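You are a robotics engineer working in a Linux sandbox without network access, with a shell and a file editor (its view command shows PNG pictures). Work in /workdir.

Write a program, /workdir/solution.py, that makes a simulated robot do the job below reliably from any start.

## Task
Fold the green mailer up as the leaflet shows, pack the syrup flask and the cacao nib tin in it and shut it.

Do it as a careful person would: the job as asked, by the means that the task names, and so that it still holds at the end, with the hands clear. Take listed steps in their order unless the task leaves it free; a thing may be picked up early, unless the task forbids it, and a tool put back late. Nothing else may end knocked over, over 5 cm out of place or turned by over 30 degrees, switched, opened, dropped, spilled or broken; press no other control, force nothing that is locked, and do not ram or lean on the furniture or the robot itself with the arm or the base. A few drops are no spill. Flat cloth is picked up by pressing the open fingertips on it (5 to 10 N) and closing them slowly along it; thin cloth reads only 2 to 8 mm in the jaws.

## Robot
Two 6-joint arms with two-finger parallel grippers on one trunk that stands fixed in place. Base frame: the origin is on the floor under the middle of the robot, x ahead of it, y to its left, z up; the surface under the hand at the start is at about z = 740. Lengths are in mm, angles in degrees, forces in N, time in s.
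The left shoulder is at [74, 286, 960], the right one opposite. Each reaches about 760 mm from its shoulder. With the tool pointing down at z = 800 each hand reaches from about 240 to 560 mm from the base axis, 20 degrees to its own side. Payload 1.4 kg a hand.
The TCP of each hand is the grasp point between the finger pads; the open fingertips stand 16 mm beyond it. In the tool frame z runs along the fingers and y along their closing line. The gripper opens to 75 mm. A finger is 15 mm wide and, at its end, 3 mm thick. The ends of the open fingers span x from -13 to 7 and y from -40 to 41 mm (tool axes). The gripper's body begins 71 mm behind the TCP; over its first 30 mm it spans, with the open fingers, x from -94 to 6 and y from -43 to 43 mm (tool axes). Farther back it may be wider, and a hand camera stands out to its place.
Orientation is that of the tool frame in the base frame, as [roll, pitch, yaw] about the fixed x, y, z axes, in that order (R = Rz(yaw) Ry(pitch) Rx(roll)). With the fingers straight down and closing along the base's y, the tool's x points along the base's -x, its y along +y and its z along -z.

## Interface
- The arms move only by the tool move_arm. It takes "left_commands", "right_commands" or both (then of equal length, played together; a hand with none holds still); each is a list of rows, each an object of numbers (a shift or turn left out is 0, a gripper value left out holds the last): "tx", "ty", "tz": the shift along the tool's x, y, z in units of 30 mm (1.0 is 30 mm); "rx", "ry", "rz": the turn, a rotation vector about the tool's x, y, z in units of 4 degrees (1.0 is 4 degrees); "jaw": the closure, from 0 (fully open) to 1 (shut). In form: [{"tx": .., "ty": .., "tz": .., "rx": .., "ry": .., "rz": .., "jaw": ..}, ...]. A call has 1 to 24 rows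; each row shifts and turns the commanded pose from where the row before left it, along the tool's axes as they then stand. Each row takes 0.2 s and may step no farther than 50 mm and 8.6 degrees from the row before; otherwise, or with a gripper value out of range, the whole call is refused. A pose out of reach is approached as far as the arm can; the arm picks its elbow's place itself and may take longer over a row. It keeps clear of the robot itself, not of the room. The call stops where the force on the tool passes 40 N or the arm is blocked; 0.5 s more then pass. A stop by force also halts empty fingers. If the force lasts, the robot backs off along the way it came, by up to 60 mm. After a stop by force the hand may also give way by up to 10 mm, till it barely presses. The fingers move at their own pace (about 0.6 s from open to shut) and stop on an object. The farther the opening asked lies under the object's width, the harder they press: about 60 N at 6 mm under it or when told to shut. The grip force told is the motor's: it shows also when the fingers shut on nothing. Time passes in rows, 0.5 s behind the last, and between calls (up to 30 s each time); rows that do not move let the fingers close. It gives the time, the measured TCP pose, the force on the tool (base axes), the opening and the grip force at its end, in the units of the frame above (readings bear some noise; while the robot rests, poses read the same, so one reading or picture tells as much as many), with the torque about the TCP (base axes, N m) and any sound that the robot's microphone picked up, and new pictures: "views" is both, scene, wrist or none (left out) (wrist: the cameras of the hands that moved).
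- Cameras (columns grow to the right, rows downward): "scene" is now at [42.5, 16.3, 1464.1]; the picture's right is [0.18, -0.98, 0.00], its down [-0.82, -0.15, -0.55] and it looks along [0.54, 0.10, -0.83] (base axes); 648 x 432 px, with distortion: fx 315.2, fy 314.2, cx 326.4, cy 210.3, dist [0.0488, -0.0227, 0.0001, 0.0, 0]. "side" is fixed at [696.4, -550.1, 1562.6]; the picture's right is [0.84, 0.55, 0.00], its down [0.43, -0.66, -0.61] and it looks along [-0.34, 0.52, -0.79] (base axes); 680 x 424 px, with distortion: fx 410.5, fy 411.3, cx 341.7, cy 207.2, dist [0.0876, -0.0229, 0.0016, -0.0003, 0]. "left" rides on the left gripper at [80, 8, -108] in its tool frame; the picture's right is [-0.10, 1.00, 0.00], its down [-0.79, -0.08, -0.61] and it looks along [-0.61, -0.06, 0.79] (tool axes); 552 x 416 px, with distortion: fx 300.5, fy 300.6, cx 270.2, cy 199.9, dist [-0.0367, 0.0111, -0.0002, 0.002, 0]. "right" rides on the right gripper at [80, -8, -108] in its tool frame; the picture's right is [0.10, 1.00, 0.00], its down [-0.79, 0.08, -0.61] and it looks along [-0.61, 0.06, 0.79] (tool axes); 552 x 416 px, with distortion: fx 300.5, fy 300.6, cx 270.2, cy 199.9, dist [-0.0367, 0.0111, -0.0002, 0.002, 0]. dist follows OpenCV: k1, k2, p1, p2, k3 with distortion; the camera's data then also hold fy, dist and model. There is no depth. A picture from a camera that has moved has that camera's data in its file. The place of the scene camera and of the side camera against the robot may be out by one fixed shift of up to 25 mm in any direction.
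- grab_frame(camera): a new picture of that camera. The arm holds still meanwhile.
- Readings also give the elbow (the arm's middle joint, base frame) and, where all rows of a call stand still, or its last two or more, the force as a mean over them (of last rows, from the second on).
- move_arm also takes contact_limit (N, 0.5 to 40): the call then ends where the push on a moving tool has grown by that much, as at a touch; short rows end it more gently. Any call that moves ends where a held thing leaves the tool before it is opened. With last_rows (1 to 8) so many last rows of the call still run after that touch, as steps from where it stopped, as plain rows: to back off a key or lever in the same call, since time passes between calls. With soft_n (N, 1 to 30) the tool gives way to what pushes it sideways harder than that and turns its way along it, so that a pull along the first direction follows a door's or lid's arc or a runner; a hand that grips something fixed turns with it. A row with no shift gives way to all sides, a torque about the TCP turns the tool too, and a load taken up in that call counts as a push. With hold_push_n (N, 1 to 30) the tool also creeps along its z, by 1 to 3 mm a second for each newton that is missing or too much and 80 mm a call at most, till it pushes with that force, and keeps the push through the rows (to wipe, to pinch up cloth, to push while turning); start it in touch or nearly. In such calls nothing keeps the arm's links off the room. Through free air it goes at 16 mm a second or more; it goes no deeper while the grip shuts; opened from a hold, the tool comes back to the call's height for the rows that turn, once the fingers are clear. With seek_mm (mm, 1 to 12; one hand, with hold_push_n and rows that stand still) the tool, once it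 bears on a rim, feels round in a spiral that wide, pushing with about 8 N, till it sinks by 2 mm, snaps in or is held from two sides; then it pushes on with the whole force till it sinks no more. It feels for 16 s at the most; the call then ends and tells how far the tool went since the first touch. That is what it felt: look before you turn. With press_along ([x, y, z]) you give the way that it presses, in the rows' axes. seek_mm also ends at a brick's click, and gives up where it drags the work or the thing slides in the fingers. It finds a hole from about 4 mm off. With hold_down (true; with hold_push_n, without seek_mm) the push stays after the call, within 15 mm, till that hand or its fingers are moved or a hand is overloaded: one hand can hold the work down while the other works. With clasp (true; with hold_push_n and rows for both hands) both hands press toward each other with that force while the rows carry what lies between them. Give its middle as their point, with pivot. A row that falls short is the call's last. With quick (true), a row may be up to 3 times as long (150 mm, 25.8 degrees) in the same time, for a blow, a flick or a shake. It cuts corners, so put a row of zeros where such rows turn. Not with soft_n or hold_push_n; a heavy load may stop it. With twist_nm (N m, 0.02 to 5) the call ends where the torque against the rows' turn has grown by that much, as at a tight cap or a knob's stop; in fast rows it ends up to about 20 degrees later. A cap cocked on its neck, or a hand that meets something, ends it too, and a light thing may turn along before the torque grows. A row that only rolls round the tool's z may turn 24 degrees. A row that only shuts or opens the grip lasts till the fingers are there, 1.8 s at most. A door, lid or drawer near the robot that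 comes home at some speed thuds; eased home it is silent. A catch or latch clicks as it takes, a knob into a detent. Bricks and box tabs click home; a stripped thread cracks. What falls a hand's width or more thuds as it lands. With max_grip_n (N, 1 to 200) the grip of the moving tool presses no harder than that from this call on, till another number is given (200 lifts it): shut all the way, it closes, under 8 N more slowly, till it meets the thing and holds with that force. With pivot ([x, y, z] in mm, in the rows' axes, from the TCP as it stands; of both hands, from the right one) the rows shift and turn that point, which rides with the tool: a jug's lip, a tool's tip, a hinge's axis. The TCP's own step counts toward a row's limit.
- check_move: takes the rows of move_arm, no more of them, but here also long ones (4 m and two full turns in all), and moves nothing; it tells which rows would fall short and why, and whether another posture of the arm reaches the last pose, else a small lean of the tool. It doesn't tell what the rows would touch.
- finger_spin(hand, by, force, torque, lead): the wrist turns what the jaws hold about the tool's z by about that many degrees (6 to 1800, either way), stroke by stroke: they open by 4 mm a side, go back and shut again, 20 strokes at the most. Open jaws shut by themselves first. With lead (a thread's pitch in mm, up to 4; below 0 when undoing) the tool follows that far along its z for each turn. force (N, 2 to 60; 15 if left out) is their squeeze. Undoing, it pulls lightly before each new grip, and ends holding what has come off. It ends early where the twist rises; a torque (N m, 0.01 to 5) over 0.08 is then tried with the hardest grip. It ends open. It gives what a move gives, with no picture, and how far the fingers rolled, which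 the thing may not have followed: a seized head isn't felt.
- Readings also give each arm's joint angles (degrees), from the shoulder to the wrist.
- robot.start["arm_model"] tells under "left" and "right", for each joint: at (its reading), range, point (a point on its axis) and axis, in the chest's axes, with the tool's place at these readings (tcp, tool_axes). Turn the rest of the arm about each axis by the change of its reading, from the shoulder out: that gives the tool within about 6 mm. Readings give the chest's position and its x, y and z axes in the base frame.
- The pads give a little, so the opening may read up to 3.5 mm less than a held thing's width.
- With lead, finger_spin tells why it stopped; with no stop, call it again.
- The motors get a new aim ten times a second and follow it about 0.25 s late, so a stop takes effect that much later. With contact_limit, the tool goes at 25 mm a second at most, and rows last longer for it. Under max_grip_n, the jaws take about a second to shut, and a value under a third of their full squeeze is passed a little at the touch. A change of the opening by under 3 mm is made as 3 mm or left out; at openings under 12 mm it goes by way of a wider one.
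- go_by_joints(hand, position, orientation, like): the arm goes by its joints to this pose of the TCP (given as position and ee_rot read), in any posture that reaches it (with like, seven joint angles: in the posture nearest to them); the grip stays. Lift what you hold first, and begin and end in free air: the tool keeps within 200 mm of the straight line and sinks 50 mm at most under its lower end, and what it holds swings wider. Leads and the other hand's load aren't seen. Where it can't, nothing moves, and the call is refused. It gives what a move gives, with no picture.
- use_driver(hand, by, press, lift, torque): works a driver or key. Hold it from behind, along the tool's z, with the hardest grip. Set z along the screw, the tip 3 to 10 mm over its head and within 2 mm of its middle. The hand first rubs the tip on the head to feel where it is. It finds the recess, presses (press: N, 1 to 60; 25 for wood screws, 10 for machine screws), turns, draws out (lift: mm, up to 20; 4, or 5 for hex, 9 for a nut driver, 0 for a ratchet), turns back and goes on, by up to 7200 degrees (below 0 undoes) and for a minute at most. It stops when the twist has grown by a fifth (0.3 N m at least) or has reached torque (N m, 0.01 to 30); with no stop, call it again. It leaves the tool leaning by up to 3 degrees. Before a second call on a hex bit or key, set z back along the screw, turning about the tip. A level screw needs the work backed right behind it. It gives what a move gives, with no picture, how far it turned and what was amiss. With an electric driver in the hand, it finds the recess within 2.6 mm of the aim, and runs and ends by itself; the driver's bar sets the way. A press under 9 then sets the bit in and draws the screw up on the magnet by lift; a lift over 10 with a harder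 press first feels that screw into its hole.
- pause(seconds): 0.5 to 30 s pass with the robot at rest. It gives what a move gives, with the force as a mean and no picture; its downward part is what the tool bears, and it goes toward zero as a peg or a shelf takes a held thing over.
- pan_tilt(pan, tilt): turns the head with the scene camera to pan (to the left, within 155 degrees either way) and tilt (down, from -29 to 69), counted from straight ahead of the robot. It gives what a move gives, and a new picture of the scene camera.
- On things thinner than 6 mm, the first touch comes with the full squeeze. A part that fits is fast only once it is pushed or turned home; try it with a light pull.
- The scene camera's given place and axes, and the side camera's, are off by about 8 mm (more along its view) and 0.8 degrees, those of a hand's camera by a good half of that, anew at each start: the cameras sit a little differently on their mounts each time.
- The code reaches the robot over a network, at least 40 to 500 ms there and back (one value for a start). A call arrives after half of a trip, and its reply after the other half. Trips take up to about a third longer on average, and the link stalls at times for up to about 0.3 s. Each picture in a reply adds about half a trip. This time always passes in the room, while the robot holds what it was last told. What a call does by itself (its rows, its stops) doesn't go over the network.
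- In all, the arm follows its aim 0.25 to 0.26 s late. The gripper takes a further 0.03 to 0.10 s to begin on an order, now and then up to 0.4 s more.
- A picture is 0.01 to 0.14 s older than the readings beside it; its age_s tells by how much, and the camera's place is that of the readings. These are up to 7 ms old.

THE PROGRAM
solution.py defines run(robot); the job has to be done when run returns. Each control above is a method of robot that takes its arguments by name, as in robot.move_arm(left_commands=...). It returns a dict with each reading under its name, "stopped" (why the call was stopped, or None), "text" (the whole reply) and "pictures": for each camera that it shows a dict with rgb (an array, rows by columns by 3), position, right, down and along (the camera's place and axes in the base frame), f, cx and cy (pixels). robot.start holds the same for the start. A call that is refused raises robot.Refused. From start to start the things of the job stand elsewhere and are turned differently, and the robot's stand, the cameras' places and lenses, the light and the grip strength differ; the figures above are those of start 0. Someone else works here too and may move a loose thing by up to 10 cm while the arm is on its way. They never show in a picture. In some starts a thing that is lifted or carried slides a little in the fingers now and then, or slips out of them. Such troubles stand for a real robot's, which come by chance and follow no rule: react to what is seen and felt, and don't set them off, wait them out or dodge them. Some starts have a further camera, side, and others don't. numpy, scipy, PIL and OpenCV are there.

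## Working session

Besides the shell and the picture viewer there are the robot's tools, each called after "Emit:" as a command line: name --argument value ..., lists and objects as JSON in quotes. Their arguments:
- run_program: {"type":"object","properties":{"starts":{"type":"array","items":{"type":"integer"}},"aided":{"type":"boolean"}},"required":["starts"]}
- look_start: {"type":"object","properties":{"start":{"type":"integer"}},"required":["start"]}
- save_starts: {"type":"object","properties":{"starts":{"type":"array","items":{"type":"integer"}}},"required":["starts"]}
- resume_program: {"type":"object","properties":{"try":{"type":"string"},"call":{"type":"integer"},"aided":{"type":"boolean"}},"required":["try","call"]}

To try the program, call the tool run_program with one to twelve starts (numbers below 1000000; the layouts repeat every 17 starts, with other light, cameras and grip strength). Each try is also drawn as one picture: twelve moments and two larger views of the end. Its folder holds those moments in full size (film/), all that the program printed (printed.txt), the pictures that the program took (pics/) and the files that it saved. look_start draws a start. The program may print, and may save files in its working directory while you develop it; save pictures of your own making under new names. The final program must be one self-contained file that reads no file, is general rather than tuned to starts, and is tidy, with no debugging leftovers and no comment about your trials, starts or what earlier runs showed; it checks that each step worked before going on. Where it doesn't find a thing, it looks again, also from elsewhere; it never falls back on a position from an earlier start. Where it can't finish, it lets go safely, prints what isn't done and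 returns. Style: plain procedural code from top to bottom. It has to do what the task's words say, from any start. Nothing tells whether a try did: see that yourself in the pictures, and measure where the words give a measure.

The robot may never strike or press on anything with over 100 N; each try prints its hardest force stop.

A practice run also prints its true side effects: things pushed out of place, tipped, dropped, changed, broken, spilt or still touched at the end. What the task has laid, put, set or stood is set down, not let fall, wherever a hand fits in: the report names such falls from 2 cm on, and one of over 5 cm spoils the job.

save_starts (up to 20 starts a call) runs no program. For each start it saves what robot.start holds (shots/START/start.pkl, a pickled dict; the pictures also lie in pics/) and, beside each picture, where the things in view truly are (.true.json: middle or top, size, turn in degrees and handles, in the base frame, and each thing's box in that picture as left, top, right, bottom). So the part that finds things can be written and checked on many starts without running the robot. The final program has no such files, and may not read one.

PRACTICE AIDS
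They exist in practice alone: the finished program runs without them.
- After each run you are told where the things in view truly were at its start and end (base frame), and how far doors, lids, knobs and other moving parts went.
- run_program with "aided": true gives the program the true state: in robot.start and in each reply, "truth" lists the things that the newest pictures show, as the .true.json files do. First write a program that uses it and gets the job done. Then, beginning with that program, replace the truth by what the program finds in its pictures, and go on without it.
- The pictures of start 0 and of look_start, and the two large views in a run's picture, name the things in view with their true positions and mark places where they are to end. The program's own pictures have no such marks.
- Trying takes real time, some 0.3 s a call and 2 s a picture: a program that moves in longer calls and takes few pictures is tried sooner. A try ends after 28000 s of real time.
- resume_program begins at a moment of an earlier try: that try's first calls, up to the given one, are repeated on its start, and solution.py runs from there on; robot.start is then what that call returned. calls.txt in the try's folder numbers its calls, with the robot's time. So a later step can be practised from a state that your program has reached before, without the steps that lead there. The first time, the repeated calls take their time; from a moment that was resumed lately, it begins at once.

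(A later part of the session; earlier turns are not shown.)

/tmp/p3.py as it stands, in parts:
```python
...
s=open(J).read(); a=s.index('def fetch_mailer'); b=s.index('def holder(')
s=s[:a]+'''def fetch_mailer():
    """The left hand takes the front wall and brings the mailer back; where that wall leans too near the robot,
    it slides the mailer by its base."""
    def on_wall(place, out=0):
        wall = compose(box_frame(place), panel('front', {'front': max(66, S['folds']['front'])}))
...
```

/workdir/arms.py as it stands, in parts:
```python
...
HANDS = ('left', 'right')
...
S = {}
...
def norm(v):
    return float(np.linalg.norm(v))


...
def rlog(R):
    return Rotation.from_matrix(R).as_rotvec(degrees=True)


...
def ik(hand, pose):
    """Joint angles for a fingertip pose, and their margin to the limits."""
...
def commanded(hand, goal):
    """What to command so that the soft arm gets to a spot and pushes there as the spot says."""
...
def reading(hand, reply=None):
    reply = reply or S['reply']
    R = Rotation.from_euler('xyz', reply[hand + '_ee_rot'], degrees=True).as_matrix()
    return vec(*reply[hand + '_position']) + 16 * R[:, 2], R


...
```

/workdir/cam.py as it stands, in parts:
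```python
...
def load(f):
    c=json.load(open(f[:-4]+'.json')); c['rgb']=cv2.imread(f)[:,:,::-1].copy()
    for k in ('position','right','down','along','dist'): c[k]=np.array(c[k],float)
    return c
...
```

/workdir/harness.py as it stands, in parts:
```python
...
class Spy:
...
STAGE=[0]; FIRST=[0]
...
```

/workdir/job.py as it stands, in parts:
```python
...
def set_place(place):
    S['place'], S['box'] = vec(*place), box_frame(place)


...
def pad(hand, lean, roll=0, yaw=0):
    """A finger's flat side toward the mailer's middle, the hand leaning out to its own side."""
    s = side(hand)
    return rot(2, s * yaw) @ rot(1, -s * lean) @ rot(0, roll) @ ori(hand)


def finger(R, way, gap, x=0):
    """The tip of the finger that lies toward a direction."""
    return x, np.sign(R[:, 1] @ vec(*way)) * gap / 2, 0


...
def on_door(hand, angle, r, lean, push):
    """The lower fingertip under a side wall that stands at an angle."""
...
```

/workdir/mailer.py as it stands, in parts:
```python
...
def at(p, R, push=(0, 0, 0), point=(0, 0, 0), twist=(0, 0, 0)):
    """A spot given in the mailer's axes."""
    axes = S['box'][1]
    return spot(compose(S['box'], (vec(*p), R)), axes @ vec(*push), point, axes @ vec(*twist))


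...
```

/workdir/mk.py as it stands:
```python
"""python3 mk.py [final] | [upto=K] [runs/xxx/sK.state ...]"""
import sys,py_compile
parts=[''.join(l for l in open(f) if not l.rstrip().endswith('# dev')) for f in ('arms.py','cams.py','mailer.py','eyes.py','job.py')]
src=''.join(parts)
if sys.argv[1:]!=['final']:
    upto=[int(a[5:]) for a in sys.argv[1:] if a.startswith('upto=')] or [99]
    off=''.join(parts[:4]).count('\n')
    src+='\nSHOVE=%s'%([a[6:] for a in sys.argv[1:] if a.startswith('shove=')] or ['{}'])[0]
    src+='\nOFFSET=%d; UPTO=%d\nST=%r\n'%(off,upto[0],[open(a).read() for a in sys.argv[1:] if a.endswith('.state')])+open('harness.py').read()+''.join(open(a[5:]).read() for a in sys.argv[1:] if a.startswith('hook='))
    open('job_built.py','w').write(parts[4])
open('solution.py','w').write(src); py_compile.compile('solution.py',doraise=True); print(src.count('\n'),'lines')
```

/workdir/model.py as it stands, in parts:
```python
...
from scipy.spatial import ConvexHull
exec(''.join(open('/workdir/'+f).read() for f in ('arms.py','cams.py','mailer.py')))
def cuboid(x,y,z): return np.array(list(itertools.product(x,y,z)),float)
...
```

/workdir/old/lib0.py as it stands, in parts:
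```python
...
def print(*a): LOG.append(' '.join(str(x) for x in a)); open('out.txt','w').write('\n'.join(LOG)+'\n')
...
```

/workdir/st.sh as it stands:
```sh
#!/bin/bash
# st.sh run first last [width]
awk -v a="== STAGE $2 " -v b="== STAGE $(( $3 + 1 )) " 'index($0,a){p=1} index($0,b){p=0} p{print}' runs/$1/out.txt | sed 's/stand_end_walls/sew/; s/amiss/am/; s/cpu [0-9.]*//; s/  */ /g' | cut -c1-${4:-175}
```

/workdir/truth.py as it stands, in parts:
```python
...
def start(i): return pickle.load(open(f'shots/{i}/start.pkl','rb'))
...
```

```bash
cd /workdir; ls runs/062_start193 | head -30; sed -n 235,245p runs/062_start193/calls.txt | cut -c1-400; ./st.sh 062_start204 9 9 420 | grep -E 'SHORT|wrap:59' | cut -c1-420
```

```text
calls.txt
film
film.png
out.txt
pics
printed.txt
rec.pkl
s0.state
s1.state
s10.state
s11.state
s12.state
s13.state
s14.state
s2.state
s3.state
s4.state
s5.state
s6.state
s7.state
s8.state
s9.state
solution.py
235 456.4 s move_arm
236 458.4 s move_arm
237 460.8 s move_arm
238 463.0 s move_arm
239 466.0 s move_arm
240 466.7 s move_arm
241 468.3 s move_arm
242 470.7 s move_arm
243 471.5 s move_arm
244 474.1 s move_arm
245 474.2 s grab_frame
228 t431 wrap:592 l(-93 -18 15) lag(-3 4 -2) F(0 -1 2) o36 | Llin=57
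229 t432 wrap:593 l(-95 -16 15) lag(-1 2 -2) F(-1 -1 1) o33 | Llin=60
230 t434 wrap:596 l(-87 -16 15) lag(-4 2 -2) F(0 0 0) o9 | box=(371 -8 741 -90 0) Ltop=69 Llin=111
231 t436 sink_tabs:613 l(-76 -9 20) lag(-15 -5 -7) F(2 5 20) o8.4 g59 | Ltop=73 Llin=107 !! SHORT left hand out of reach, approached as far as the arm can: row 7 (row 7: the arm would meet the robot's body; short by 6.0 mm and 1.0 degrees)
232 t438 sink_tabs:615 l(-76 -9 19) lag(-15 -5 -6) F(1 2 20) o9.0 g16 | Ltop=81 Llin=100 !! click, click !! SHORT left hand out of reach, approached as far as the arm can: row 1 (row 1: the arm would meet the robot's body; short by 5.0 mm and 1.0 degrees)
233 t438 sink_tabs:615 l(-76 -9 19) lag(-15 -5 -6) F(1 1 20) o9.0 g16 | !! SHORT left hand out of reach, approached as far as the arm can: row 1 (row 1: the arm would meet the robot's body; short by 5.0 mm and 1.0 degrees)
234 t439 sink_tabs:615 l(-77 -10 17) lag(-14 -4 -4) F(1 1 16) o9.2 g11 | !! SHORT left hand out of reach, approached as far as the arm can: row 1 (row 1: the arm would meet the robot's body; short by 4.0 mm and 1.0 degrees)
235 t440 sink_tabs:615 l(-77 -10 16) lag(-14 -4 -3) F(2 2 16) o9.2 g11 | !! SHORT left hand out of reach, approached as far as the arm can: row 1 (row 1: the arm would meet the robot's body; short by 3.0 mm and 1.0 degrees)
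236 t441 sink_tabs:615 l(-75 -8 14) lag(-16 -6 -1) F(2 2 14) o9.2 g7 | !! SHORT left hand out of reach, approached as far as the arm can: row 1 (row 1: the arm would meet the robot's body; short by 3.0 mm and 0.0 degrees)
237 t442 sink_tabs:615 l(-75 -8 14) lag(-16 -6 -1) F(1 3 15) o9.2 g7 | !! SHORT left hand out of reach, approached as far as the arm can: row 1 (row 1: the arm would meet the robot's body; short by 3.0 mm and 0.0 degrees)
```

```bash
cd /workdir; grep -h RESEAT runs/06[12]*/out.txt | awk '{print}' | python3 -c "
import sys,re,numpy as np
big=[]
for l in sys.stdin:
    v=[list(map(int,x.split())) for x in re.findall(r'\(([-\d ]+)\)',l)]
    if np.linalg.norm(v[0])>6.5 or np.linalg.norm(v[1])>1.9: big.append(l.strip())
print(len(big)); print('\n'.join(big[:40]))"; for d in runs/06[12]_start*; do echo -n "${d#*/}: "; awk '/^== STAGE/{s=$3} /RESEAT/{printf "%s%s ", s, substr($4,1,1)}' $d/out.txt; echo; done
```

```text
2
260 t566 RESEAT right (9 -3 0) (0 0 3) (1 0 -1) (0 0 0) None
320 t617 RESEAT left (7 5 2) (-1 -1 0) (1 0 0) (0 0 0) None
061_start191: 0l 0r 12r 
061_start192: 0l 0r 
061_start193: 0l 0r 11r 11l 
061_start194: 0l 0r 
061_start195: 0l 0r 9l 9r 
061_start196: 0l 0r 3l 3r 
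061_start197: 0l 0r 9l 9r 
061_start198: 0l 0r 
061_start199: 0l 0r 
061_start200: 0l 0r 
061_start201: 0l 0r 
061_start202: 0l 0r 14r 14l 
062_start193: 0l 0r 9l 
062_start196: 0l 0r 
062_start203: 0l 0r 
062_start204: 0l 0r 9l 
```

```bash
cd /workdir; cat > /tmp/sc.py <<'EOF'
import glob,re,sys
for d in sorted(sum((glob.glob('/workdir/runs/%s_start*'%a) for a in sys.argv[1:]),[])):
    out=[];st=None;seq=[]
    L=[l for l in open(d+'/out.txt')]
    for i,l in enumerate(L):
        if l.startswith('== STAGE'): st=l.split()[2]
        m=re.search(r'scoop:(\d+) (\w)\((\S+) (\S+) (\S+)\) lag\((\S+) (\S+) (\S+)\) F\((\S+) (\S+) (\S+)\)',l)
        if m: seq.append((int(m[1]),abs(int(m[3])),int(m[5]),int(m[8]),int(m[11])))
        elif seq:
            base=seq[0][0]; s=''
            for k,(n,x,z,lz,fz) in enumerate(seq):
                if k%5==1: s+=' [%d F%d'%(z,fz)
                if k%5==3: s+=' %d'%z
                if k%5==4: s+=' >%d,%d]'%(x,z)
            out.append(st+':'+s); seq=[]
    print(d.split('/')[-1][:3],d[-3:],' | '.join(out)[:230])
EOF
python3 /tmp/sc.py 052 061 062
```

```text
052 102 3: [1 F6 1 >219,2] | 7: [1 F3 1 >219,4] | 9: [0 F8 1 >234,3] [0 F7 1 >233,3] [0 F8 0 >234,3] [0 F5 1 >233,3] | 9: [-1 F5 0 >234,3] [0 F6 0 >234,3] [0 F4 0 >225,2]
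052 151 3: [0 F6 2 >220,5] | 7: [0 F6 2 >220,5] | 9: [1 F5 2 >221,3]
052 177 3: [1 F6 2 >221,4] | 7: [1 F7 2 >220,3] | 9: [1 F5 2 >234,4] [1 F6 2 >231,4] [1 F6 2 >231,4] [2 F6 2 >230,4] | 9: [2 F5 2 >218,3]
052 178 3: [1 F4 1 >222,3] | 7: [0 F7 1 >219,2] | 9: [1 F6 2 >221,4]
052 179 3: [1 F6 2 >219,4] | 7: [1 F5 2 >219,4] | 9: [1 F8 2 >234,4] [1 F6 2 >220,3]
052 180 3: [1 F6 1 >221,2] | 7: [1 F6 1 >216,1] | 9: [0 F5 1 >223,3]
052 182 3: [1 F5 1 >219,3] | 7: [1 F7 2 >220,3] | 9: [1 F5 2 >221,3]
052 183 3: [0 F4 2 >218,3] | 7: [0 F5 1 >219,4] | 9: [2 F6 1 >221,3]
052 185 3: [1 F7 3 >220,5] | 7: [1 F6 3 >218,5]
052 186 3: [2 F8 3 >232,4] [2 F10 3 >230,4] [2 F11 3 >229,4] [2 F8 3 >229,5] | 3: [2 F8 3 >234,4] [2 F7 3 >231,4] [2 F8 3 >231,4] [2 F8 3 >222,4] | 7: [3 F8 4 >221,5] | 9: [0 F7 1 >224,3]
052 187 3: [1 F6 1 >223,2] | 7: [1 F4 1 >220,1] | 9: [1 F7 1 >218,3]
052 190 3: [1 F5 3 >221,5] | 7: [2 F7 3 >221,5] | 9: [2 F6 2 >220,3]
061 191 3: [2 F7 2 >219,3] | 7: [1 F6 2 >216,3] | 9: [1 F5 2 >219,3]
061 192 3: [1 F7 2 >221,3] | 7: [1 F6 1 >218,3] | 9: [1 F5 1 >218,3]
061 193 3: [2 F7 2 >221,3] | 7: [2 F7 2 >218,3] | 9: [1 F6 2 >219,2]
061 194 3: [2 F8 3 >221,4] | 7: [2 F9 3 >218,4] | 9: [2 F8 2 >220,3]
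061 195 3: [1 F6 2 >218,4] | 7: [1 F5 2 >219,3] | 9: [0 F7 1 >220,3]
061 196 3: [1 F5 2 >221,3] | 3: [0 F6 1 >219,3]
061 197 3: [2 F8 2 >219,2] | 7: [2 F9 2 >218,2] | 9: [1 F7 2 | 9: [1 F6 2 >220,3]
061 198 3: [1 F6 2 >222,4] | 7: [1 F5 2 >219,4] | 9: [1 F5 1 >221,2]
061 199 3: [1 F6 1 >223,3] | 7: [1 F8 2 >221,3] | 9: [1 F5 2 >221,4]
061 200 3: [0 F5 2 >220,3] | 7: [1 F6 1 >217,3] | 9: [1 F5 2 >221,3]
061 201 3: [2 F7 2 >219,3] | 7: [1 F6 2 >219,4] | 9: [1 F6 1 >218,2]
061 202 3: [1 F7 2 >219,4] | 7: [1 F5 2 >216,5] | 9: [1 F6 2 >219,3]
062 193 3: [1 F7 14 >220,2] | 7: [1 F6 13 >217,2] | 9: [1 F5 17 >234,4] [2 F7 18 >234,4] [1 F4 17 >233,4] [1 F2 16 >218,6] | 9: [2 F4 18 >219,7] | 9: [2 F4 19 >238,4] [2 F4 19 >220,8] | 9: [2 F4 20 >219,9] | 9: [2 F4 20 >235,5] [2 F4 20 >
062 196 3: [1 F5 13 >222,3] | 7: [1 F6 12 >220,3] | 9: [1 F6 12 >221,4]
062 203 3: [1 F6 12 >232,4] [1 F6 11 >222,4] | 7: [3 F6 15 >218,5]
062 204 3: [0 F4 11 >218,2] | 7: [0 F6 12 >219,2] | 9: [1 F5 13 >218,2]
```

```bash
cd /workdir; cat > hooks/text.py <<'EOF'

getattr_=Spy.__getattr__
def ga(s,n):
    g=getattr_(s,n)
    if n!='move_arm': return g
    def h(**k):
        c=s.r.check_move(**{a:b for a,b in k.items() if a.endswith('_commands')})
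        o=g(**k)
        with open('text.txt','a') as f: f.write('%d CHECK %s\n   TEXT %s\n'%(CALLS[0],c.get('text','').replace('\n',' | ')[:500],o['text'].replace('\n',' | ')[:260]))
        return o
    return h
Spy.__getattr__=ga
EOF
python3 mk.py upto=9 hook=hooks/text.py runs/062_start193/s9.state; grep -n 'STAGE 9' runs/062_start193/out.txt; sed -n 213,218p runs/062_start193/calls.txt
```

```text
1885 lines
233:== STAGE 9 close_left_wall call 215 t 412.4 real 422
213 407.4 s move_arm
214 410.0 s move_arm
215 412.4 s move_arm
216 412.4 s grab_frame
217 415.9 s move_arm
218 417.7 s move_arm
```

Emit:
resume_program --try "062_start193" --call 215 --aided true

```text
start 193: the program ran to its end; ended at 724 s after 294 calls; force stops 0; side effects: none; picture: runs/063_start193/film.png
truly, at the start (base frame, mm): green mailer middle [321.0, -153.0, 741.0], turned -79.0 degrees; syrup flask middle [413.0, 235.0, 751.0], turned -71.0 degrees; green mailer inside top [325.0, -152.0, 743.0], turned -79.0 degrees; cacao nib tin middle [292.0, -533.0, 750.0], turned -60.0 degrees; green mailer right front ear middle [255.0, -283.0, 741.0], turned to -0.0 degrees (shut 90.0, open 0.0); green mailer right outer wall middle [345.0, -278.0, 741.0], turned to -0.0 degrees (shut 90.0, open 0.0); green mailer right wall top middle [353.0, -316.0, 741.0], turned to 0.0 degrees (shut 90.0, open 0.0); green mailer right inner wall middle [360.0, -352.0, 741.0], turned to 0.0 degrees (shut 90.0, open 0.0); green mailer front wall middle [232.0, -170.0, 741.0], turned to 0.0 degrees (shut 90.0, open 0.0); green mailer right back ear middle [431.0, -249.0, 741.0], turned to 0.0 degrees (shut 90.0, open 0.0); green mailer back wall middle [411.0, -135.0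, 741.0], turned to -0.0 degrees (shut 90.0, open 0.0); green mailer left front ear middle [211.0, -57.0, 741.0], turned to -0.0 degrees (shut 90.0, open 0.0); green mailer right lid wing middle [519.0, -224.0, 741.0], turned to 0.0 degrees (shut 90.0, open 0.0); green mailer left outer wall middle [297.0, -27.0, 741.0], turned to -0.0 degrees (shut 90.0, open 0.0); green mailer left inner wall middle [282.0, 47.0, 741.0], turned to 0.0 degrees (shut 90.0, open 0.0); green mailer lid middle [498.0, -118.0, 741.0], turned to -0.0 degrees (shut 90.0, open 0.0)
truly, at the end (base frame, mm): green mailer middle [377.0, -10.0, 741.0], turned -91.0 degrees; syrup flask middle [424.0, 411.0, 751.0], turned -43.0 degrees; green mailer inside top [381.0, -10.0, 743.0], turned -91.0 degrees; cacao nib tin middle [292.0, -533.0, 750.0], turned -60.0 degrees; green mailer right lid wing middle [435.0, -118.0, 865.0], turned to -0.1 degrees (shut 90.0, open 0.0); green mailer right wall top middle [376.0, -100.0, 811.0], turned to 90.0 degrees (shut 90.0, open 0.0); green mailer left lid wing middle [438.0, 97.0, 865.0], turned to -0.2 degrees (shut 90.0, open 0.0); green mailer right front ear middle [344.0, -100.0, 775.0], turned to 89.5 degrees (shut 90.0, open 0.0); green mailer right outer wall middle [375.0, -104.0, 776.0], turned to 89.6 degrees (shut 90.0, open 0.0); green mailer left wall top middle [378.0, 80.0, 810.0], turned to 91.3 degrees (shut 90.0, open 0.0); green mailer right inner wall middle [376.0, -96.0, 777.0], turned to 89.4 degrees (shut 90.0, open 0.0); green mailer left front ear middle [346.0, 80.0, 775.0], turned to 89.5 degrees (shut 90.0, open 0.0); green mailer right back ear middle [407.0, -100.0, 775.0], turned to 89.5 degrees (shut 90.0, open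 0.0); green mailer left outer wall middle [378.0, 84.0, 776.0], turned to 89.6 degrees (shut 90.0, open 0.0); green mailer left inner wall middle [378.0, 76.0, 776.0], turned to 88.2 degrees (shut 90.0, open 0.0); green mailer left back ear middle [409.0, 80.0, 775.0], turned to 89.5 degrees (shut 90.0, open 0.0)
truly, parts that move: green mailer right front ear turns from 90 (shut) to 0 (open) degrees: -0 at the start, -3.8 to 160.8 on the way, 89.5 at the end; green mailer right outer wall turns from 90 (shut) to 0 (open) degrees: -0 at the start, -0 to 119.1 on the way, 89.6 at the end; green mailer right wall top turns from 90 (shut) to 0 (open) degrees: 0 at the start, -2.2 to 96.4 on the way, 90 at the end; green mailer right inner wall turns from 90 (shut) to 0 (open) degrees: 0 at the start, -2.4 to 106.2 on the way, 89.4 at the end; green mailer front wall turns from 90 (shut) to 0 (open) degrees: 0 at the start, -9.6 to 137.7 on the way, 89.2 at the end; green mailer right back ear turns from 90 (shut) to 0 (open) degrees: 0 at the start, -4.2 to 156.6 on the way, 89.5 at the end; green mailer back wall turns from 90 (shut) to 0 (open) degrees: -0 at the start, -0 to 136.8 on the way, 88.9 at the end; green mailer left front ear turns from 90 (shut) to 0 (open) degrees: -0 at the start, -2.1 to 166.2 on the way, 89.5 at the end
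The mailer is folded, packed and shut.
```

```bash
cd /workdir; ./st.sh 063_start193 9 9 170 | grep -E 'scoop|raise_door|RESULT|RESEAT' | head -50 | cut -c1-120; head -30 runs/063_start193/text.txt | cut -c1-330
```

```text
220 t421 scoop:224 l(-245 1 25) lag(1 -6 -5) F(0 -1 2) o40 | 
221 t423 scoop:226 l(-244 0 2) lag(1 -5 -4) F(0 0 4) o40 | 
222 t426 scoop:228 l(-237 -3 20) lag(2 -2 -2) F(-4 0 -1) o40 | box=(372 2 742 -90 0) Llin=3 Ltop=3 Lwal=4
223 t428 scoop:230 l(-247 0 17) lag(1 -5 -5) F(0 2 -2) o40 | Llin=1 Ltop=1 Lwal=0
224 t431 scoop:231 l(-236 12 4) lag(15 -17 0) F(-7 0 1) o40 | box=(372 -3 741 -91 0)
225 t434 scoop:235 l(-251 -4 20) lag(1 -1 0) F(0 -1 0) o40 | 
226 t435 scoop:226 l(-244 -3 1) lag(1 -2 -3) F(-1 -1 4) o40 | 
227 t438 scoop:228 l(-224 2 22) lag(-11 -7 -5) F(0 -1 0) o40 | 
228 t440 scoop:230 l(-247 2 17) lag(1 -7 -6) F(1 -1 0) o40 | 
229 t443 scoop:231 l(-236 11 4) lag(15 -16 -1) F(-8 1 1) o40 | 
230 t446 scoop:235 l(-250 -4 21) lag(0 -1 -1) F(0 -3 0) o40 | 
231 t447 scoop:226 l(-244 -2 2) lag(1 -3 -4) F(0 -1 2) o40 | 
232 t450 scoop:228 l(-223 2 23) lag(-12 -7 -5) F(1 1 0) o40 | 
233 t452 scoop:230 l(-247 3 18) lag(1 -8 -6) F(0 0 0) o40 | 
234 t455 scoop:231 l(-217 -4 7) lag(-4 -1 -3) F(-2 2 -1) o40 | 
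235 t456 scoop:234 l(-212 -4 7) lag(-3 -1 -3) F(-1 2 -2) o40 | 
236 t457 raise_door:470 l(-173 -1 35) lag(0 -4 -6) F(1 -2 0) o75 | 
237 t460 raise_door:471 l(-93 1 71) lag(-7 -6 -10) F(0 -1 0) o75 | 
238 t461 raise_door:471 l(-99 0 70) lag(-8 -5 -9) F(0 0 0) o75 | 
241 t466 scoop:224 l(-244 2 28) lag(0 -7 -8) F(0 -1 1) o40 | 
242 t468 scoop:226 l(-244 0 2) lag(1 -5 -4) F(-1 0 6) o40 | 
243 t471 scoop:228 l(-236 -4 21) lag(1 -1 -3) F(-2 -1 0) o40 | Llin=3 Ltop=3 Lwal=5
244 t473 scoop:230 l(-247 4 18) lag(1 -9 -6) F(2 -1 1) o40 | Llin=1 Ltop=1 Lwal=0
245 t476 scoop:231 l(-218 -3 8) lag(-3 -2 -4) F(-1 1 -2) o40 | 
246 t477 scoop:234 l(-213 -3 8) lag(-2 -2 -4) F(-1 0 0) o40 | 
247 t478 raise_door:470 l(-173 2 37) lag(0 -7 -8) F(-1 2 0) o75 | 
248 t481 raise_door:471 l(-93 2 72) lag(-7 -7 -11) F(0 1 0) o75 | 
249 t482 raise_door:471 l(-100 2 71) lag(-7 -7 -10) F(0 0 0) o75 | 
252 t487 scoop:224 l(-245 1 25) lag(1 -6 -5) F(0 0 1) o40 | 
253 t489 scoop:226 l(-246 -1 2) lag(3 -4 -4) F(0 -1 3) o40 | 
254 t492 scoop:228 l(-228 2 23) lag(-7 -7 -5) F(-1 0 -1) o40 | 
255 t494 scoop:230 l(-248 4 18) lag(2 -9 -6) F(1 0 0) o40 | 
256 t497 scoop:231 l(-238 13 4) lag(17 -18 0) F(-8 0 3) o40 | box=(372 -4 741 -91 0)
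257 t500 scoop:235 l(-252 -1 22) lag(2 -4 -2) F(0 -1 -1) o40 | 
258 t501 scoop:226 l(-246 1 2) lag(3 -6 -4) F(-1 -1 5) o40 | 
259 t504 scoop:228 l(-235 -5 19) lag(0 0 -1) F(-2 0 0) o40 | Lwal=5
260 t506 scoop:230 l(-249 5 18) lag(3 -10 -6) F(0 -2 2) o40 | Lwal=0
261 t509 scoop:231 l(-239 15 5) lag(18 -20 -1) F(-8 1 2) o40 | 
262 t512 scoop:235 l(-252 0 21) lag(2 -5 -1) F(0 0 0) o40 | 
263 t514 scoop:226 l(-246 1 2) lag(3 -6 -4) F(-1 0 4) o40 | 
264 t516 scoop:228 l(-235 -2 21) lag(0 -3 -4) F(-3 -1 -1) o40 | Llin=3 Ltop=3 Lwal=5
265 t518 scoop:230 l(-248 5 18) lag(2 -10 -7) F(0 0 2) o40 | Llin=1 Ltop=1 Lwal=0
266 t521 scoop:231 l(-238 13 5) lag(17 -18 -1) F(-9 -1 3) o40 | 
267 t524 scoop:235 l(-252 -1 21) lag(2 -4 -1) F(0 0 0) o40 | 
268 t526 scoop:226 l(-246 1 2) lag(3 -6 -4) F(0 0 5) o40 | 
269 t528 scoop:228 l(-235 -1 21) lag(0 -4 -3) F(-2 0 -1) o40 | Ltop=3 Lwal=5
270 t530 scoop:230 l(-249 6 19) lag(3 -11 -7) F(1 0 1) o40 | Ltop=1 Lwal=0
271 t534 scoop:231 l(-219 -2 8) lag(-2 -3 -4) F(0 1 0) o40 | 
272 t534 scoop:234 l(-213 -2 9) lag(-2 -3 -5) F(0 0 0) o40 | 
273 t536 raise_door:470 l(-175 3 37) lag(2 -8 -8) F(1 -2 1) o75 | 
217 CHECK every row is in reach
   TEXT t: 416.1 | left_position: [297.3, 336.8, 955.4] | left_ee_rot: [-179.8, 0.4, 178.4] | left_ft_force: [1.3, -1.1, 0.1] | left_ft_torque: [0.02, 0.02, 0.0] | left_opening: 26.8 | left_grasp_force: 0.1 | left_joint angles: [-7.4, 2.4, 0.0, 107.7, 69.5, 89.7, -9.0
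218 CHECK every row is in reach
   TEXT t: 417.7 | left_position: [297.3, 336.8, 955.4] | left_ee_rot: [-179.8, 0.4, 178.4] | left_ft_force: [-0.3, -0.4, -0.1] | left_mean force: [0.63, -0.24, -0.15] | left_ft_torque: [-0.03, -0.01, 0.02] | left_opening: 26.8 | left_grasp_force: 0.1 | left_joint ang
219 CHECK every row is in reach
   TEXT t: 418.8 | left_position: [297.2, 336.8, 955.4] | left_ee_rot: [-179.8, 0.4, 178.4] | left_ft_force: [0.6, -1.0, 0.1] | left_ft_torque: [0.03, 0.0, 0.02] | left_opening: 26.8 | left_grasp_force: 0.1 | left_joint angles: [-7.4, 2.4, 0.0, 107.7, 69.5, 89.7, -9.0
220 CHECK every row is in reach
   TEXT t: 421.2 | left_position: [377.4, 225.5, 783.2] | left_ee_rot: [-168.0, 5.9, -170.1] | left_ft_force: [-0.5, -0.2, 1.5] | left_ft_torque: [0.01, 0.04, 0.07] | left_opening: 39.8 | left_grasp_force: 0.1 | left_joint angles: [6.0, 27.7, 0.0, 118.8, 24.5, 80.1, 1
221 CHECK every row is in reach
   TEXT t: 423.0 | left_position: [374.4, 224.7, 759.6] | left_ee_rot: [-168.2, 5.3, -170.3] | left_ft_force: [0.2, 0.5, 4.1] | left_ft_torque: [0.11, 0.05, -0.02] | left_opening: 39.8 | left_grasp_force: 0.0 | left_joint angles: [6.3, 31.6, 0.0, 119.8, 20.3, 80.1, 16
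222 CHECK every row is in reach
   TEXT t: 425.6 | left_position: [375.0, 218.2, 778.3] | left_ee_rot: [-168.4, 5.0, -170.1] | left_ft_force: [-0.3, 3.6, -0.6] | left_ft_torque: [0.08, -0.01, -0.03] | left_opening: 40.0 | left_grasp_force: 1.3 | left_joint angles: [7.4, 28.9, 0.0, 118.3, 24.5, 80.4,
223 CHECK every row is in reach
   TEXT t: 427.9 | left_position: [374.4, 234.9, 778.5] | left_ee_rot: [-150.2, 5.0, -168.5] | left_ft_force: [1.8, 0.4, -1.6] | left_ft_torque: [0.03, 0.01, -0.03] | left_opening: 39.8 | left_grasp_force: 0.1 | left_joint angles: [-3.9, 29.9, 0.0, 122.7, 18.1, 61.1, 
224 CHECK every row is in reach
   TEXT t: 430.9 | left_position: [376.7, 232.4, 765.1] | left_ee_rot: [-127.1, 5.1, -166.0] | left_ft_force: [0.2, 7.5, 0.7] | left_ft_torque: [0.15, 0.01, -0.01] | left_opening: 40.0 | left_grasp_force: 0.9 | left_joint angles: [-12.3, 40.3, 0.0, 123.6, 8.6, 37.3, 2
225 CHECK every row is in reach
   TEXT t: 433.6 | left_position: [374.8, 231.5, 779.7] | left_ee_rot: [-167.6, 5.4, -170.1] | left_ft_force: [-1.3, 0.1, -0.5] | left_ft_torque: [-0.04, -0.01, -0.01] | left_opening: 39.8 | left_grasp_force: 0.1 | left_joint angles: [4.8, 28.2, 0.0, 119.2, 24.3, 79.4
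226 CHECK every row is in reach
   TEXT t: 435.4 | left_position: [373.0, 225.1, 759.4] | left_ee_rot: [-168.0, 5.2, -170.4] | left_ft_force: [-0.6, 0.8, 4.4] | left_ft_torque: [0.08, 0.01, -0.02] | left_opening: 39.8 | left_grasp_force: 0.1 | left_joint angles: [6.1, 31.4, 0.0, 120.2, 20.2, 79.8, 1
227 CHECK every row is in reach
   TEXT t: 437.8 | left_position: [378.4, 205.4, 781.4] | left_ee_rot: [-165.5, 5.2, -170.1] | left_ft_force: [-0.7, -0.2, 0.0] | left_ft_torque: [0.02, -0.02, -0.02] | left_opening: 39.8 | left_grasp_force: 0.1 | left_joint angles: [8.2, 28.8, 0.0, 118.1, 23.6, 77.8,
228 CHECK every row is in reach
   TEXT t: 439.9 | left_position: [375.7, 234.5, 778.3] | left_ee_rot: [-150.2, 5.3, -168.5] | left_ft_force: [-1.4, -0.9, 0.1] | left_ft_torque: [0.0, -0.06, -0.05] | left_opening: 39.8 | left_grasp_force: 0.1 | left_joint angles: [-3.7, 29.9, 0.0, 122.7, 17.8, 61.2,
229 CHECK every row is in reach
   TEXT t: 442.9 | left_position: [376.3, 232.1, 765.5] | left_ee_rot: [-126.9, 5.2, -166.1] | left_ft_force: [1.3, 8.3, 0.6] | left_ft_torque: [0.17, -0.01, -0.09] | left_opening: 40.0 | left_grasp_force: 1.6 | left_joint angles: [-12.3, 40.4, 0.0, 123.6, 8.7, 37.0, 
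230 CHECK every row is in reach
   TEXT t: 445.6 | left_position: [373.9, 230.5, 780.5] | left_ee_rot: [-167.8, 5.1, -170.3] | left_ft_force: [-2.9, -0.4, -0.1] | left_ft_torque: [0.03, -0.05, 0.0] | left_opening: 39.8 | left_grasp_force: 0.0 | left_joint angles: [5.1, 28.2, 0.0, 119.0, 24.8, 79.5, 
231 CHECK every row is in reach
   TEXT t: 447.4 | left_position: [373.6, 224.8, 759.4] | left_ee_rot: [-168.2, 5.3, -170.5] | left_ft_force: [-1.4, 0.2, 2.5] | left_ft_torque: [0.03, 0.03, -0.02] | left_opening: 39.8 | left_grasp_force: 0.1 | left_joint angles: [6.2, 31.4, 0.0, 120.0, 20.2, 80.0, 1
```

```bash
cd /workdir; grep CHECK runs/063_start193/text.txt | grep -v 'every row is in reach$' | cut -c1-300 | head; cat > /tmp/k.py <<'EOF'
import sys,os,re,pickle,zlib,base64,numpy as np
np.set_printoptions(precision=1,suppress=True,linewidth=200)
G={}; exec(''.join(open('/workdir/'+f).read() for f in ('arms.py','cams.py','mailer.py','eyes.py','job.py')),G); globals().update(G)
st=pickle.loads(zlib.decompress(base64.b64decode(open('/workdir/runs/062_start193/s9.state').read())))
S.update({k:v for k,v in st['S'].items()}); set_place((373,1,-89))
hand='left'; s=-1
def edge(lean, x, z, inward=0, up=0):
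    R = pad(hand, lean, 5, 10)
    return at((s * x, -5, z), R, (-s * inward, 0, up), finger(R, (s, 0, -.5), 40, 5))
for a in ((12,244,20),(12,243,-2,0,-2.5),(30,246,11),(30,236,2,3.5,-2.5),(55,235,3,3.5,-2),(55,221,3,2.5,-1)):
    c=commanded(hand,edge(*a)); print(a,ik(hand,c), c[0]-16*c[1][:,2], Rotation.from_matrix(c[1]).as_euler('xyz',degrees=True))
for k in ((20,85,60,1),(35,72,60,2),(60,64,60,2.5),(85,60,58,2.5),(35,175,60,0)):
    c=commanded(hand,on_door(hand,*k)); print(k,ik(hand,c))
print(S['arm']['left']); 
for k in range(10):
    st=pickle.loads(zlib.decompress(base64.b64decode(open('/workdir/runs/062_start193/s%d.state'%(k+1)).read())))
    for h in HANDS:
        p,R=st['S']['command'][h]; q,Q=reading(h,st['reply']); print(k+1,h[0],q-p,rlog(Q@R.T),end='   ')
    print()
EOF
python3 /tmp/k.py; python3 - <<'EOF'
import pickle
s=pickle.load(open('/workdir/shots/6/start.pkl','rb'))
for j in s['arm_model']['left']['joints'] if isinstance(s['arm_model']['left'],dict) and 'joints' in s['arm_model']['left'] else []: print(j)
EOF
```

```text
(12, 244, 20) (array([  6.2,  27.9, 119.8,  23.9,  80.1,  16.7]), np.float64(55.237900953042484)) [371.9 224.7 779.4] [-168.1    5.3 -169.7]
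(12, 243, -2, 0, -2.5) (array([  6.4,  32. , 121.2,  19.1,  80.4,  16.8]), np.float64(53.787793819979086)) [367.3 225.1 752.7] [-168.6    4.6 -169.8]
(30, 246, 11) (array([ -3.9,  30. , 124.3,  16.4,  61.1,   9.1]), np.float64(50.74700260462345)) [369.5 234.1 773.5] [-150.1    4.8 -168.1]
(30, 236, 2, 3.5, -2.5) (array([ -1.3,  32. , 125.4,  13.3,  59.2,  11.7]), np.float64(49.55241329770065)) [363.  214.  764.2] [-148.1    3.1 -168.6]
(55, 235, 3, 3.5, -2) (array([-12.8,  41.7, 124.4,  12.2,  34.3,   0.4]), np.float64(32.279612975134306)) [357.4 226.5 765.1] [-124.3    1.4 -167. ]
(55, 221, 3, 2.5, -1) (array([-10.6,  40.7, 126.2,   7.3,  34.4,   4.7]), np.float64(32.42514960199729)) [360.1 214.3 766.5] [-124.2    2.  -166.8]
(20, 85, 60, 1) (array([ -1.3,  39.8, 114.5,  26.1,  29.2,  -3.2]), np.float64(27.19826058191218))
(35, 72, 60, 2) (array([  2.3,  35.6, 117.7,  19.2,  28.3,   3.9]), np.float64(26.34415079253025))
(60, 64, 60, 2.5) (array([  7.1,  31. , 121.6,   9.3,  29.2,  12.5]), np.float64(27.21407906898552))
(85, 60, 58, 2.5) (array([ 12.5,  28.2, 124.5,   0.2,  34.1,  20.2]), np.float64(32.10273647037074))
(35, 175, 60, 0) (array([-11.8,  33.6, 104.6,  58.4,  31.5, -23.9]), np.float64(29.52154993036062))
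[-1.  -0.7 -0.7 -0.1 -0.1  0.7 -0.   0.   0.4  0.4 -0.1 -0.   0.7  0.1  0.4 -4.4 -0.7  2.6 -0.  -0.3  0.1]
1 l [ 0.2  0.6 -0.7] [ 0.3 -0.1 -0.1]   1 r [0.7 0.4 0.6] [-0.   0.1  0.5]   
2 l [ 3.7  0.8 -0.9] [-0.1 -0.2 -0.4]   2 r [ 0.4 -0.7 -0.4] [0.2 0.1 0.3]   
3 l [ 3.7  0.8 -0.9] [-0.1 -0.2 -0.4]   3 r [ 0.4 -0.7 -0.4] [0.2 0.1 0.3]   
4 l [ 2.5 -1.7  0.3] [-0.3 -0.1 -0.6]   4 r [0.3 0.2 1.6] [ 0.1  0.2 -0.2]   
5 l [ 2.5 -1.7  0.3] [-0.3 -0.1 -0.6]   5 r [0.3 0.2 1.6] [ 0.1  0.2 -0.2]   
6 l [ 3.6 -1.7  1. ] [-0.3  0.1  0.3]   6 r [-0.7  2.2 -0.7] [ 0.1  0.  -0.2]   
7 l [ 2.4 -1.1 -1.1] [-0.4  0.2 -0.1]   7 r [ 2.1  0.5 -0.2] [ 0.   0.1 -0.4]   
8 l [-0.5 -2.2 -1.2] [-0.3  0.1  0. ]   8 r [ 2.8  0.6 -0.5] [0.2 0.  0.3]   
9 l [ 2.4 -0.5  2.6] [-0.4  0.1  0.1]   9 r [ 3.2  2.2 -1. ] [ 0.2  0.  -0.3]   
10 l [ 1.1 -1.   1.7] [-0.2 -0.1  0.2]   10 r [ 0.7 -0.2 -3.4] [-0.2  0.2 -0.2]   
```

```bash
cd /workdir; for s in 102 177; do grep -E 'scoop' runs/052_start$s/out.txt | tail -n +13 | head -32 | awk '{$1="";$2="";print}' | cut -c1-120 | awk 'NR%5==3 || NR%5==4|| NR%5==0'; echo; done; grep scoop runs/052_start186/out.txt | head -22| awk '{$1="";$2="";print}' | cut -c1-120 | awk 'NR%5==3 || NR%5==4|| NR%5==0'; diff <(grep -A22 '^def scoop' runs/052_start102/solution.py) <(grep -A22 '^def scoop' bak/061/job.py)
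```

```text
  scoop:227 l(-234 -8 16) lag(-1 3 0) F(-1 1 -2) o40 | Llin=2 Ltop=3 Lwal=5
  scoop:229 l(-248 -9 1) lag(4 4 1) F(0 -1 1) o40 | Ltop=1 Lwal=0
  scoop:231 l(-234 2 3) lag(13 -7 -1) F(-9 1 3) o40 | box=(367 2 741 -90 0) Llin=0
  scoop:227 l(-227 -4 18) lag(-8 -1 -3) F(1 1 -1) o40 |
  scoop:229 l(-249 -10 1) lag(5 5 0) F(-1 0 5) o40 |
  scoop:231 l(-233 -4 3) lag(12 -1 -1) F(-9 1 2) o40 |
  scoop:227 l(-230 -9 15) lag(-5 4 0) F(0 0 0) o40 |
  scoop:229 l(-249 -10 0) lag(5 5 0) F(-1 -1 6) o40 |
  scoop:231 l(-234 0 3) lag(13 -5 -1) F(-7 0 4) o40 |
  scoop:227 l(-229 -9 17) lag(-6 4 -1) F(1 0 0) o40 |
  scoop:229 l(-249 -9 1) lag(5 4 0) F(-1 -2 6) o40 |
  scoop:231 l(-233 -1 3) lag(12 -4 -1) F(-7 -1 2) o40 |
  scoop:225 l(-247 -13 -1) lag(4 8 -1) F(-2 1 5) o40 | box=(368 -1 742 -90 0)
  scoop:227 l(-235 -13 14) lag(0 8 2) F(-3 1 -1) o40 | Llin=2 Lwal=4
  scoop:229 l(-249 -13 0) lag(5 8 1) F(-1 -1 6) o40 | Lwal=0
  scoop:225 l(-248 -11 0) lag(5 6 -2) F(-2 -1 6) o40 |
  scoop:227 l(-232 -11 16) lag(-3 6 0) F(-1 0 -1) o40 | Lwal=5
  scoop:229 l(-250 -14 0) lag(6 9 0) F(-1 -1 6) o40 | Lwal=0

  scoop:227 l(-237 -9 17) lag(2 4 1) F(-4 0 -1) o40 | Llin=2 Ltop=3 Lwal=4
  scoop:229 l(-246 -7 2) lag(2 2 0) F(0 -1 5) o40 | Ltop=1 Lwal=0
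  scoop:231 l(-234 -2 4) lag(13 -3 0) F(-9 -2 5) o40 | box=(377 4 741 -89 0) Llin=0
  scoop:227 l(-233 -9 17) lag(-2 4 0) F(-2 0 -2) o40 | Llin=2 Lwal=4
  scoop:229 l(-245 -9 2) lag(1 4 1) F(-1 -1 6) o40 | Lwal=0
  scoop:231 l(-231 -6 4) lag(10 1 0) F(-9 -2 4) o40 | box=(378 2 741 -89 0)
  scoop:227 l(-231 -10 17) lag(-4 5 1) F(-1 0 0) o40 | Lwal=5
  scoop:229 l(-245 -9 2) lag(1 4 0) F(-1 0 4) o40 | Lwal=0
  scoop:231 l(-231 -7 4) lag(10 2 0) F(-10 -2 4) o40 | box=(378 1 741 -89 0) Rlin=88 Llin=0
  scoop:227 l(-230 -8 18) lag(-5 3 -1) F(-2 0 -1) o40 | Llin=2 Ltop=3 Lwal=5
  scoop:229 l(-246 -7 2) lag(2 2 0) F(-1 0 6) o40 | Ltop=1 Lwal=0
  scoop:231 l(-230 -4 4) lag(9 -1 0) F(-8 -1 3) o40 | Llin=0
  scoop:225 l(-244 -6 2) lag(1 1 -4) F(0 0 5) o40 |
  scoop:227 l(-237 -8 17) lag(2 3 0) F(-4 -1 -1) o40 | Llin=2 Ltop=3 Lwal=4
  scoop:229 l(-245 -8 2) lag(1 3 1) F(-2 -2 3) o40 | Ltop=1 Lwal=0

  scoop:227 r(236 -6 17) lag(-1 1 1) F(3 0 0) o40 | Rlin=2 Rtop=3 Rwal=4
  scoop:229 r(247 -7 3) lag(-3 2 0) F(1 -2 4) o40 | Rtop=1 Rwal=0
  scoop:231 r(232 -6 4) lag(-11 1 0) F(9 -1 4) o40 | box=(302 2 741 -87 0) Rlin=0
  scoop:227 r(231 -6 18) lag(4 1 0) F(1 0 -2) o40 | Rlin=2 Rwal=5
  scoop:229 r(248 -7 3) lag(-4 2 0) F(2 0 7) o40 | Rwal=0
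  scoop:231 r(230 -10 4) lag(-9 5 0) F(9 -2 4) o40 | box=(302 4 741 -87 0) Rlin=0
  scoop:227 r(229 -5 18) lag(6 0 0) F(1 -1 0) o40 | Rlin=2 Rwal=5
  scoop:229 r(248 -7 3) lag(-4 2 0) F(2 0 8) o40 | Rwal=0
  scoop:231 r(229 -7 4) lag(-8 2 0) F(6 0 4) o40 | box=(302 5 741 -87 0) Rlin=0
  scoop:227 r(227 -5 20) lag(8 0 -1) F(0 0 -2) o40 |
  scoop:229 r(248 -7 3) lag(-4 2 0) F(1 -1 6) o40 |
  scoop:231 r(229 -5 5) lag(-8 0 0) F(8 -1 2) o40 |
```

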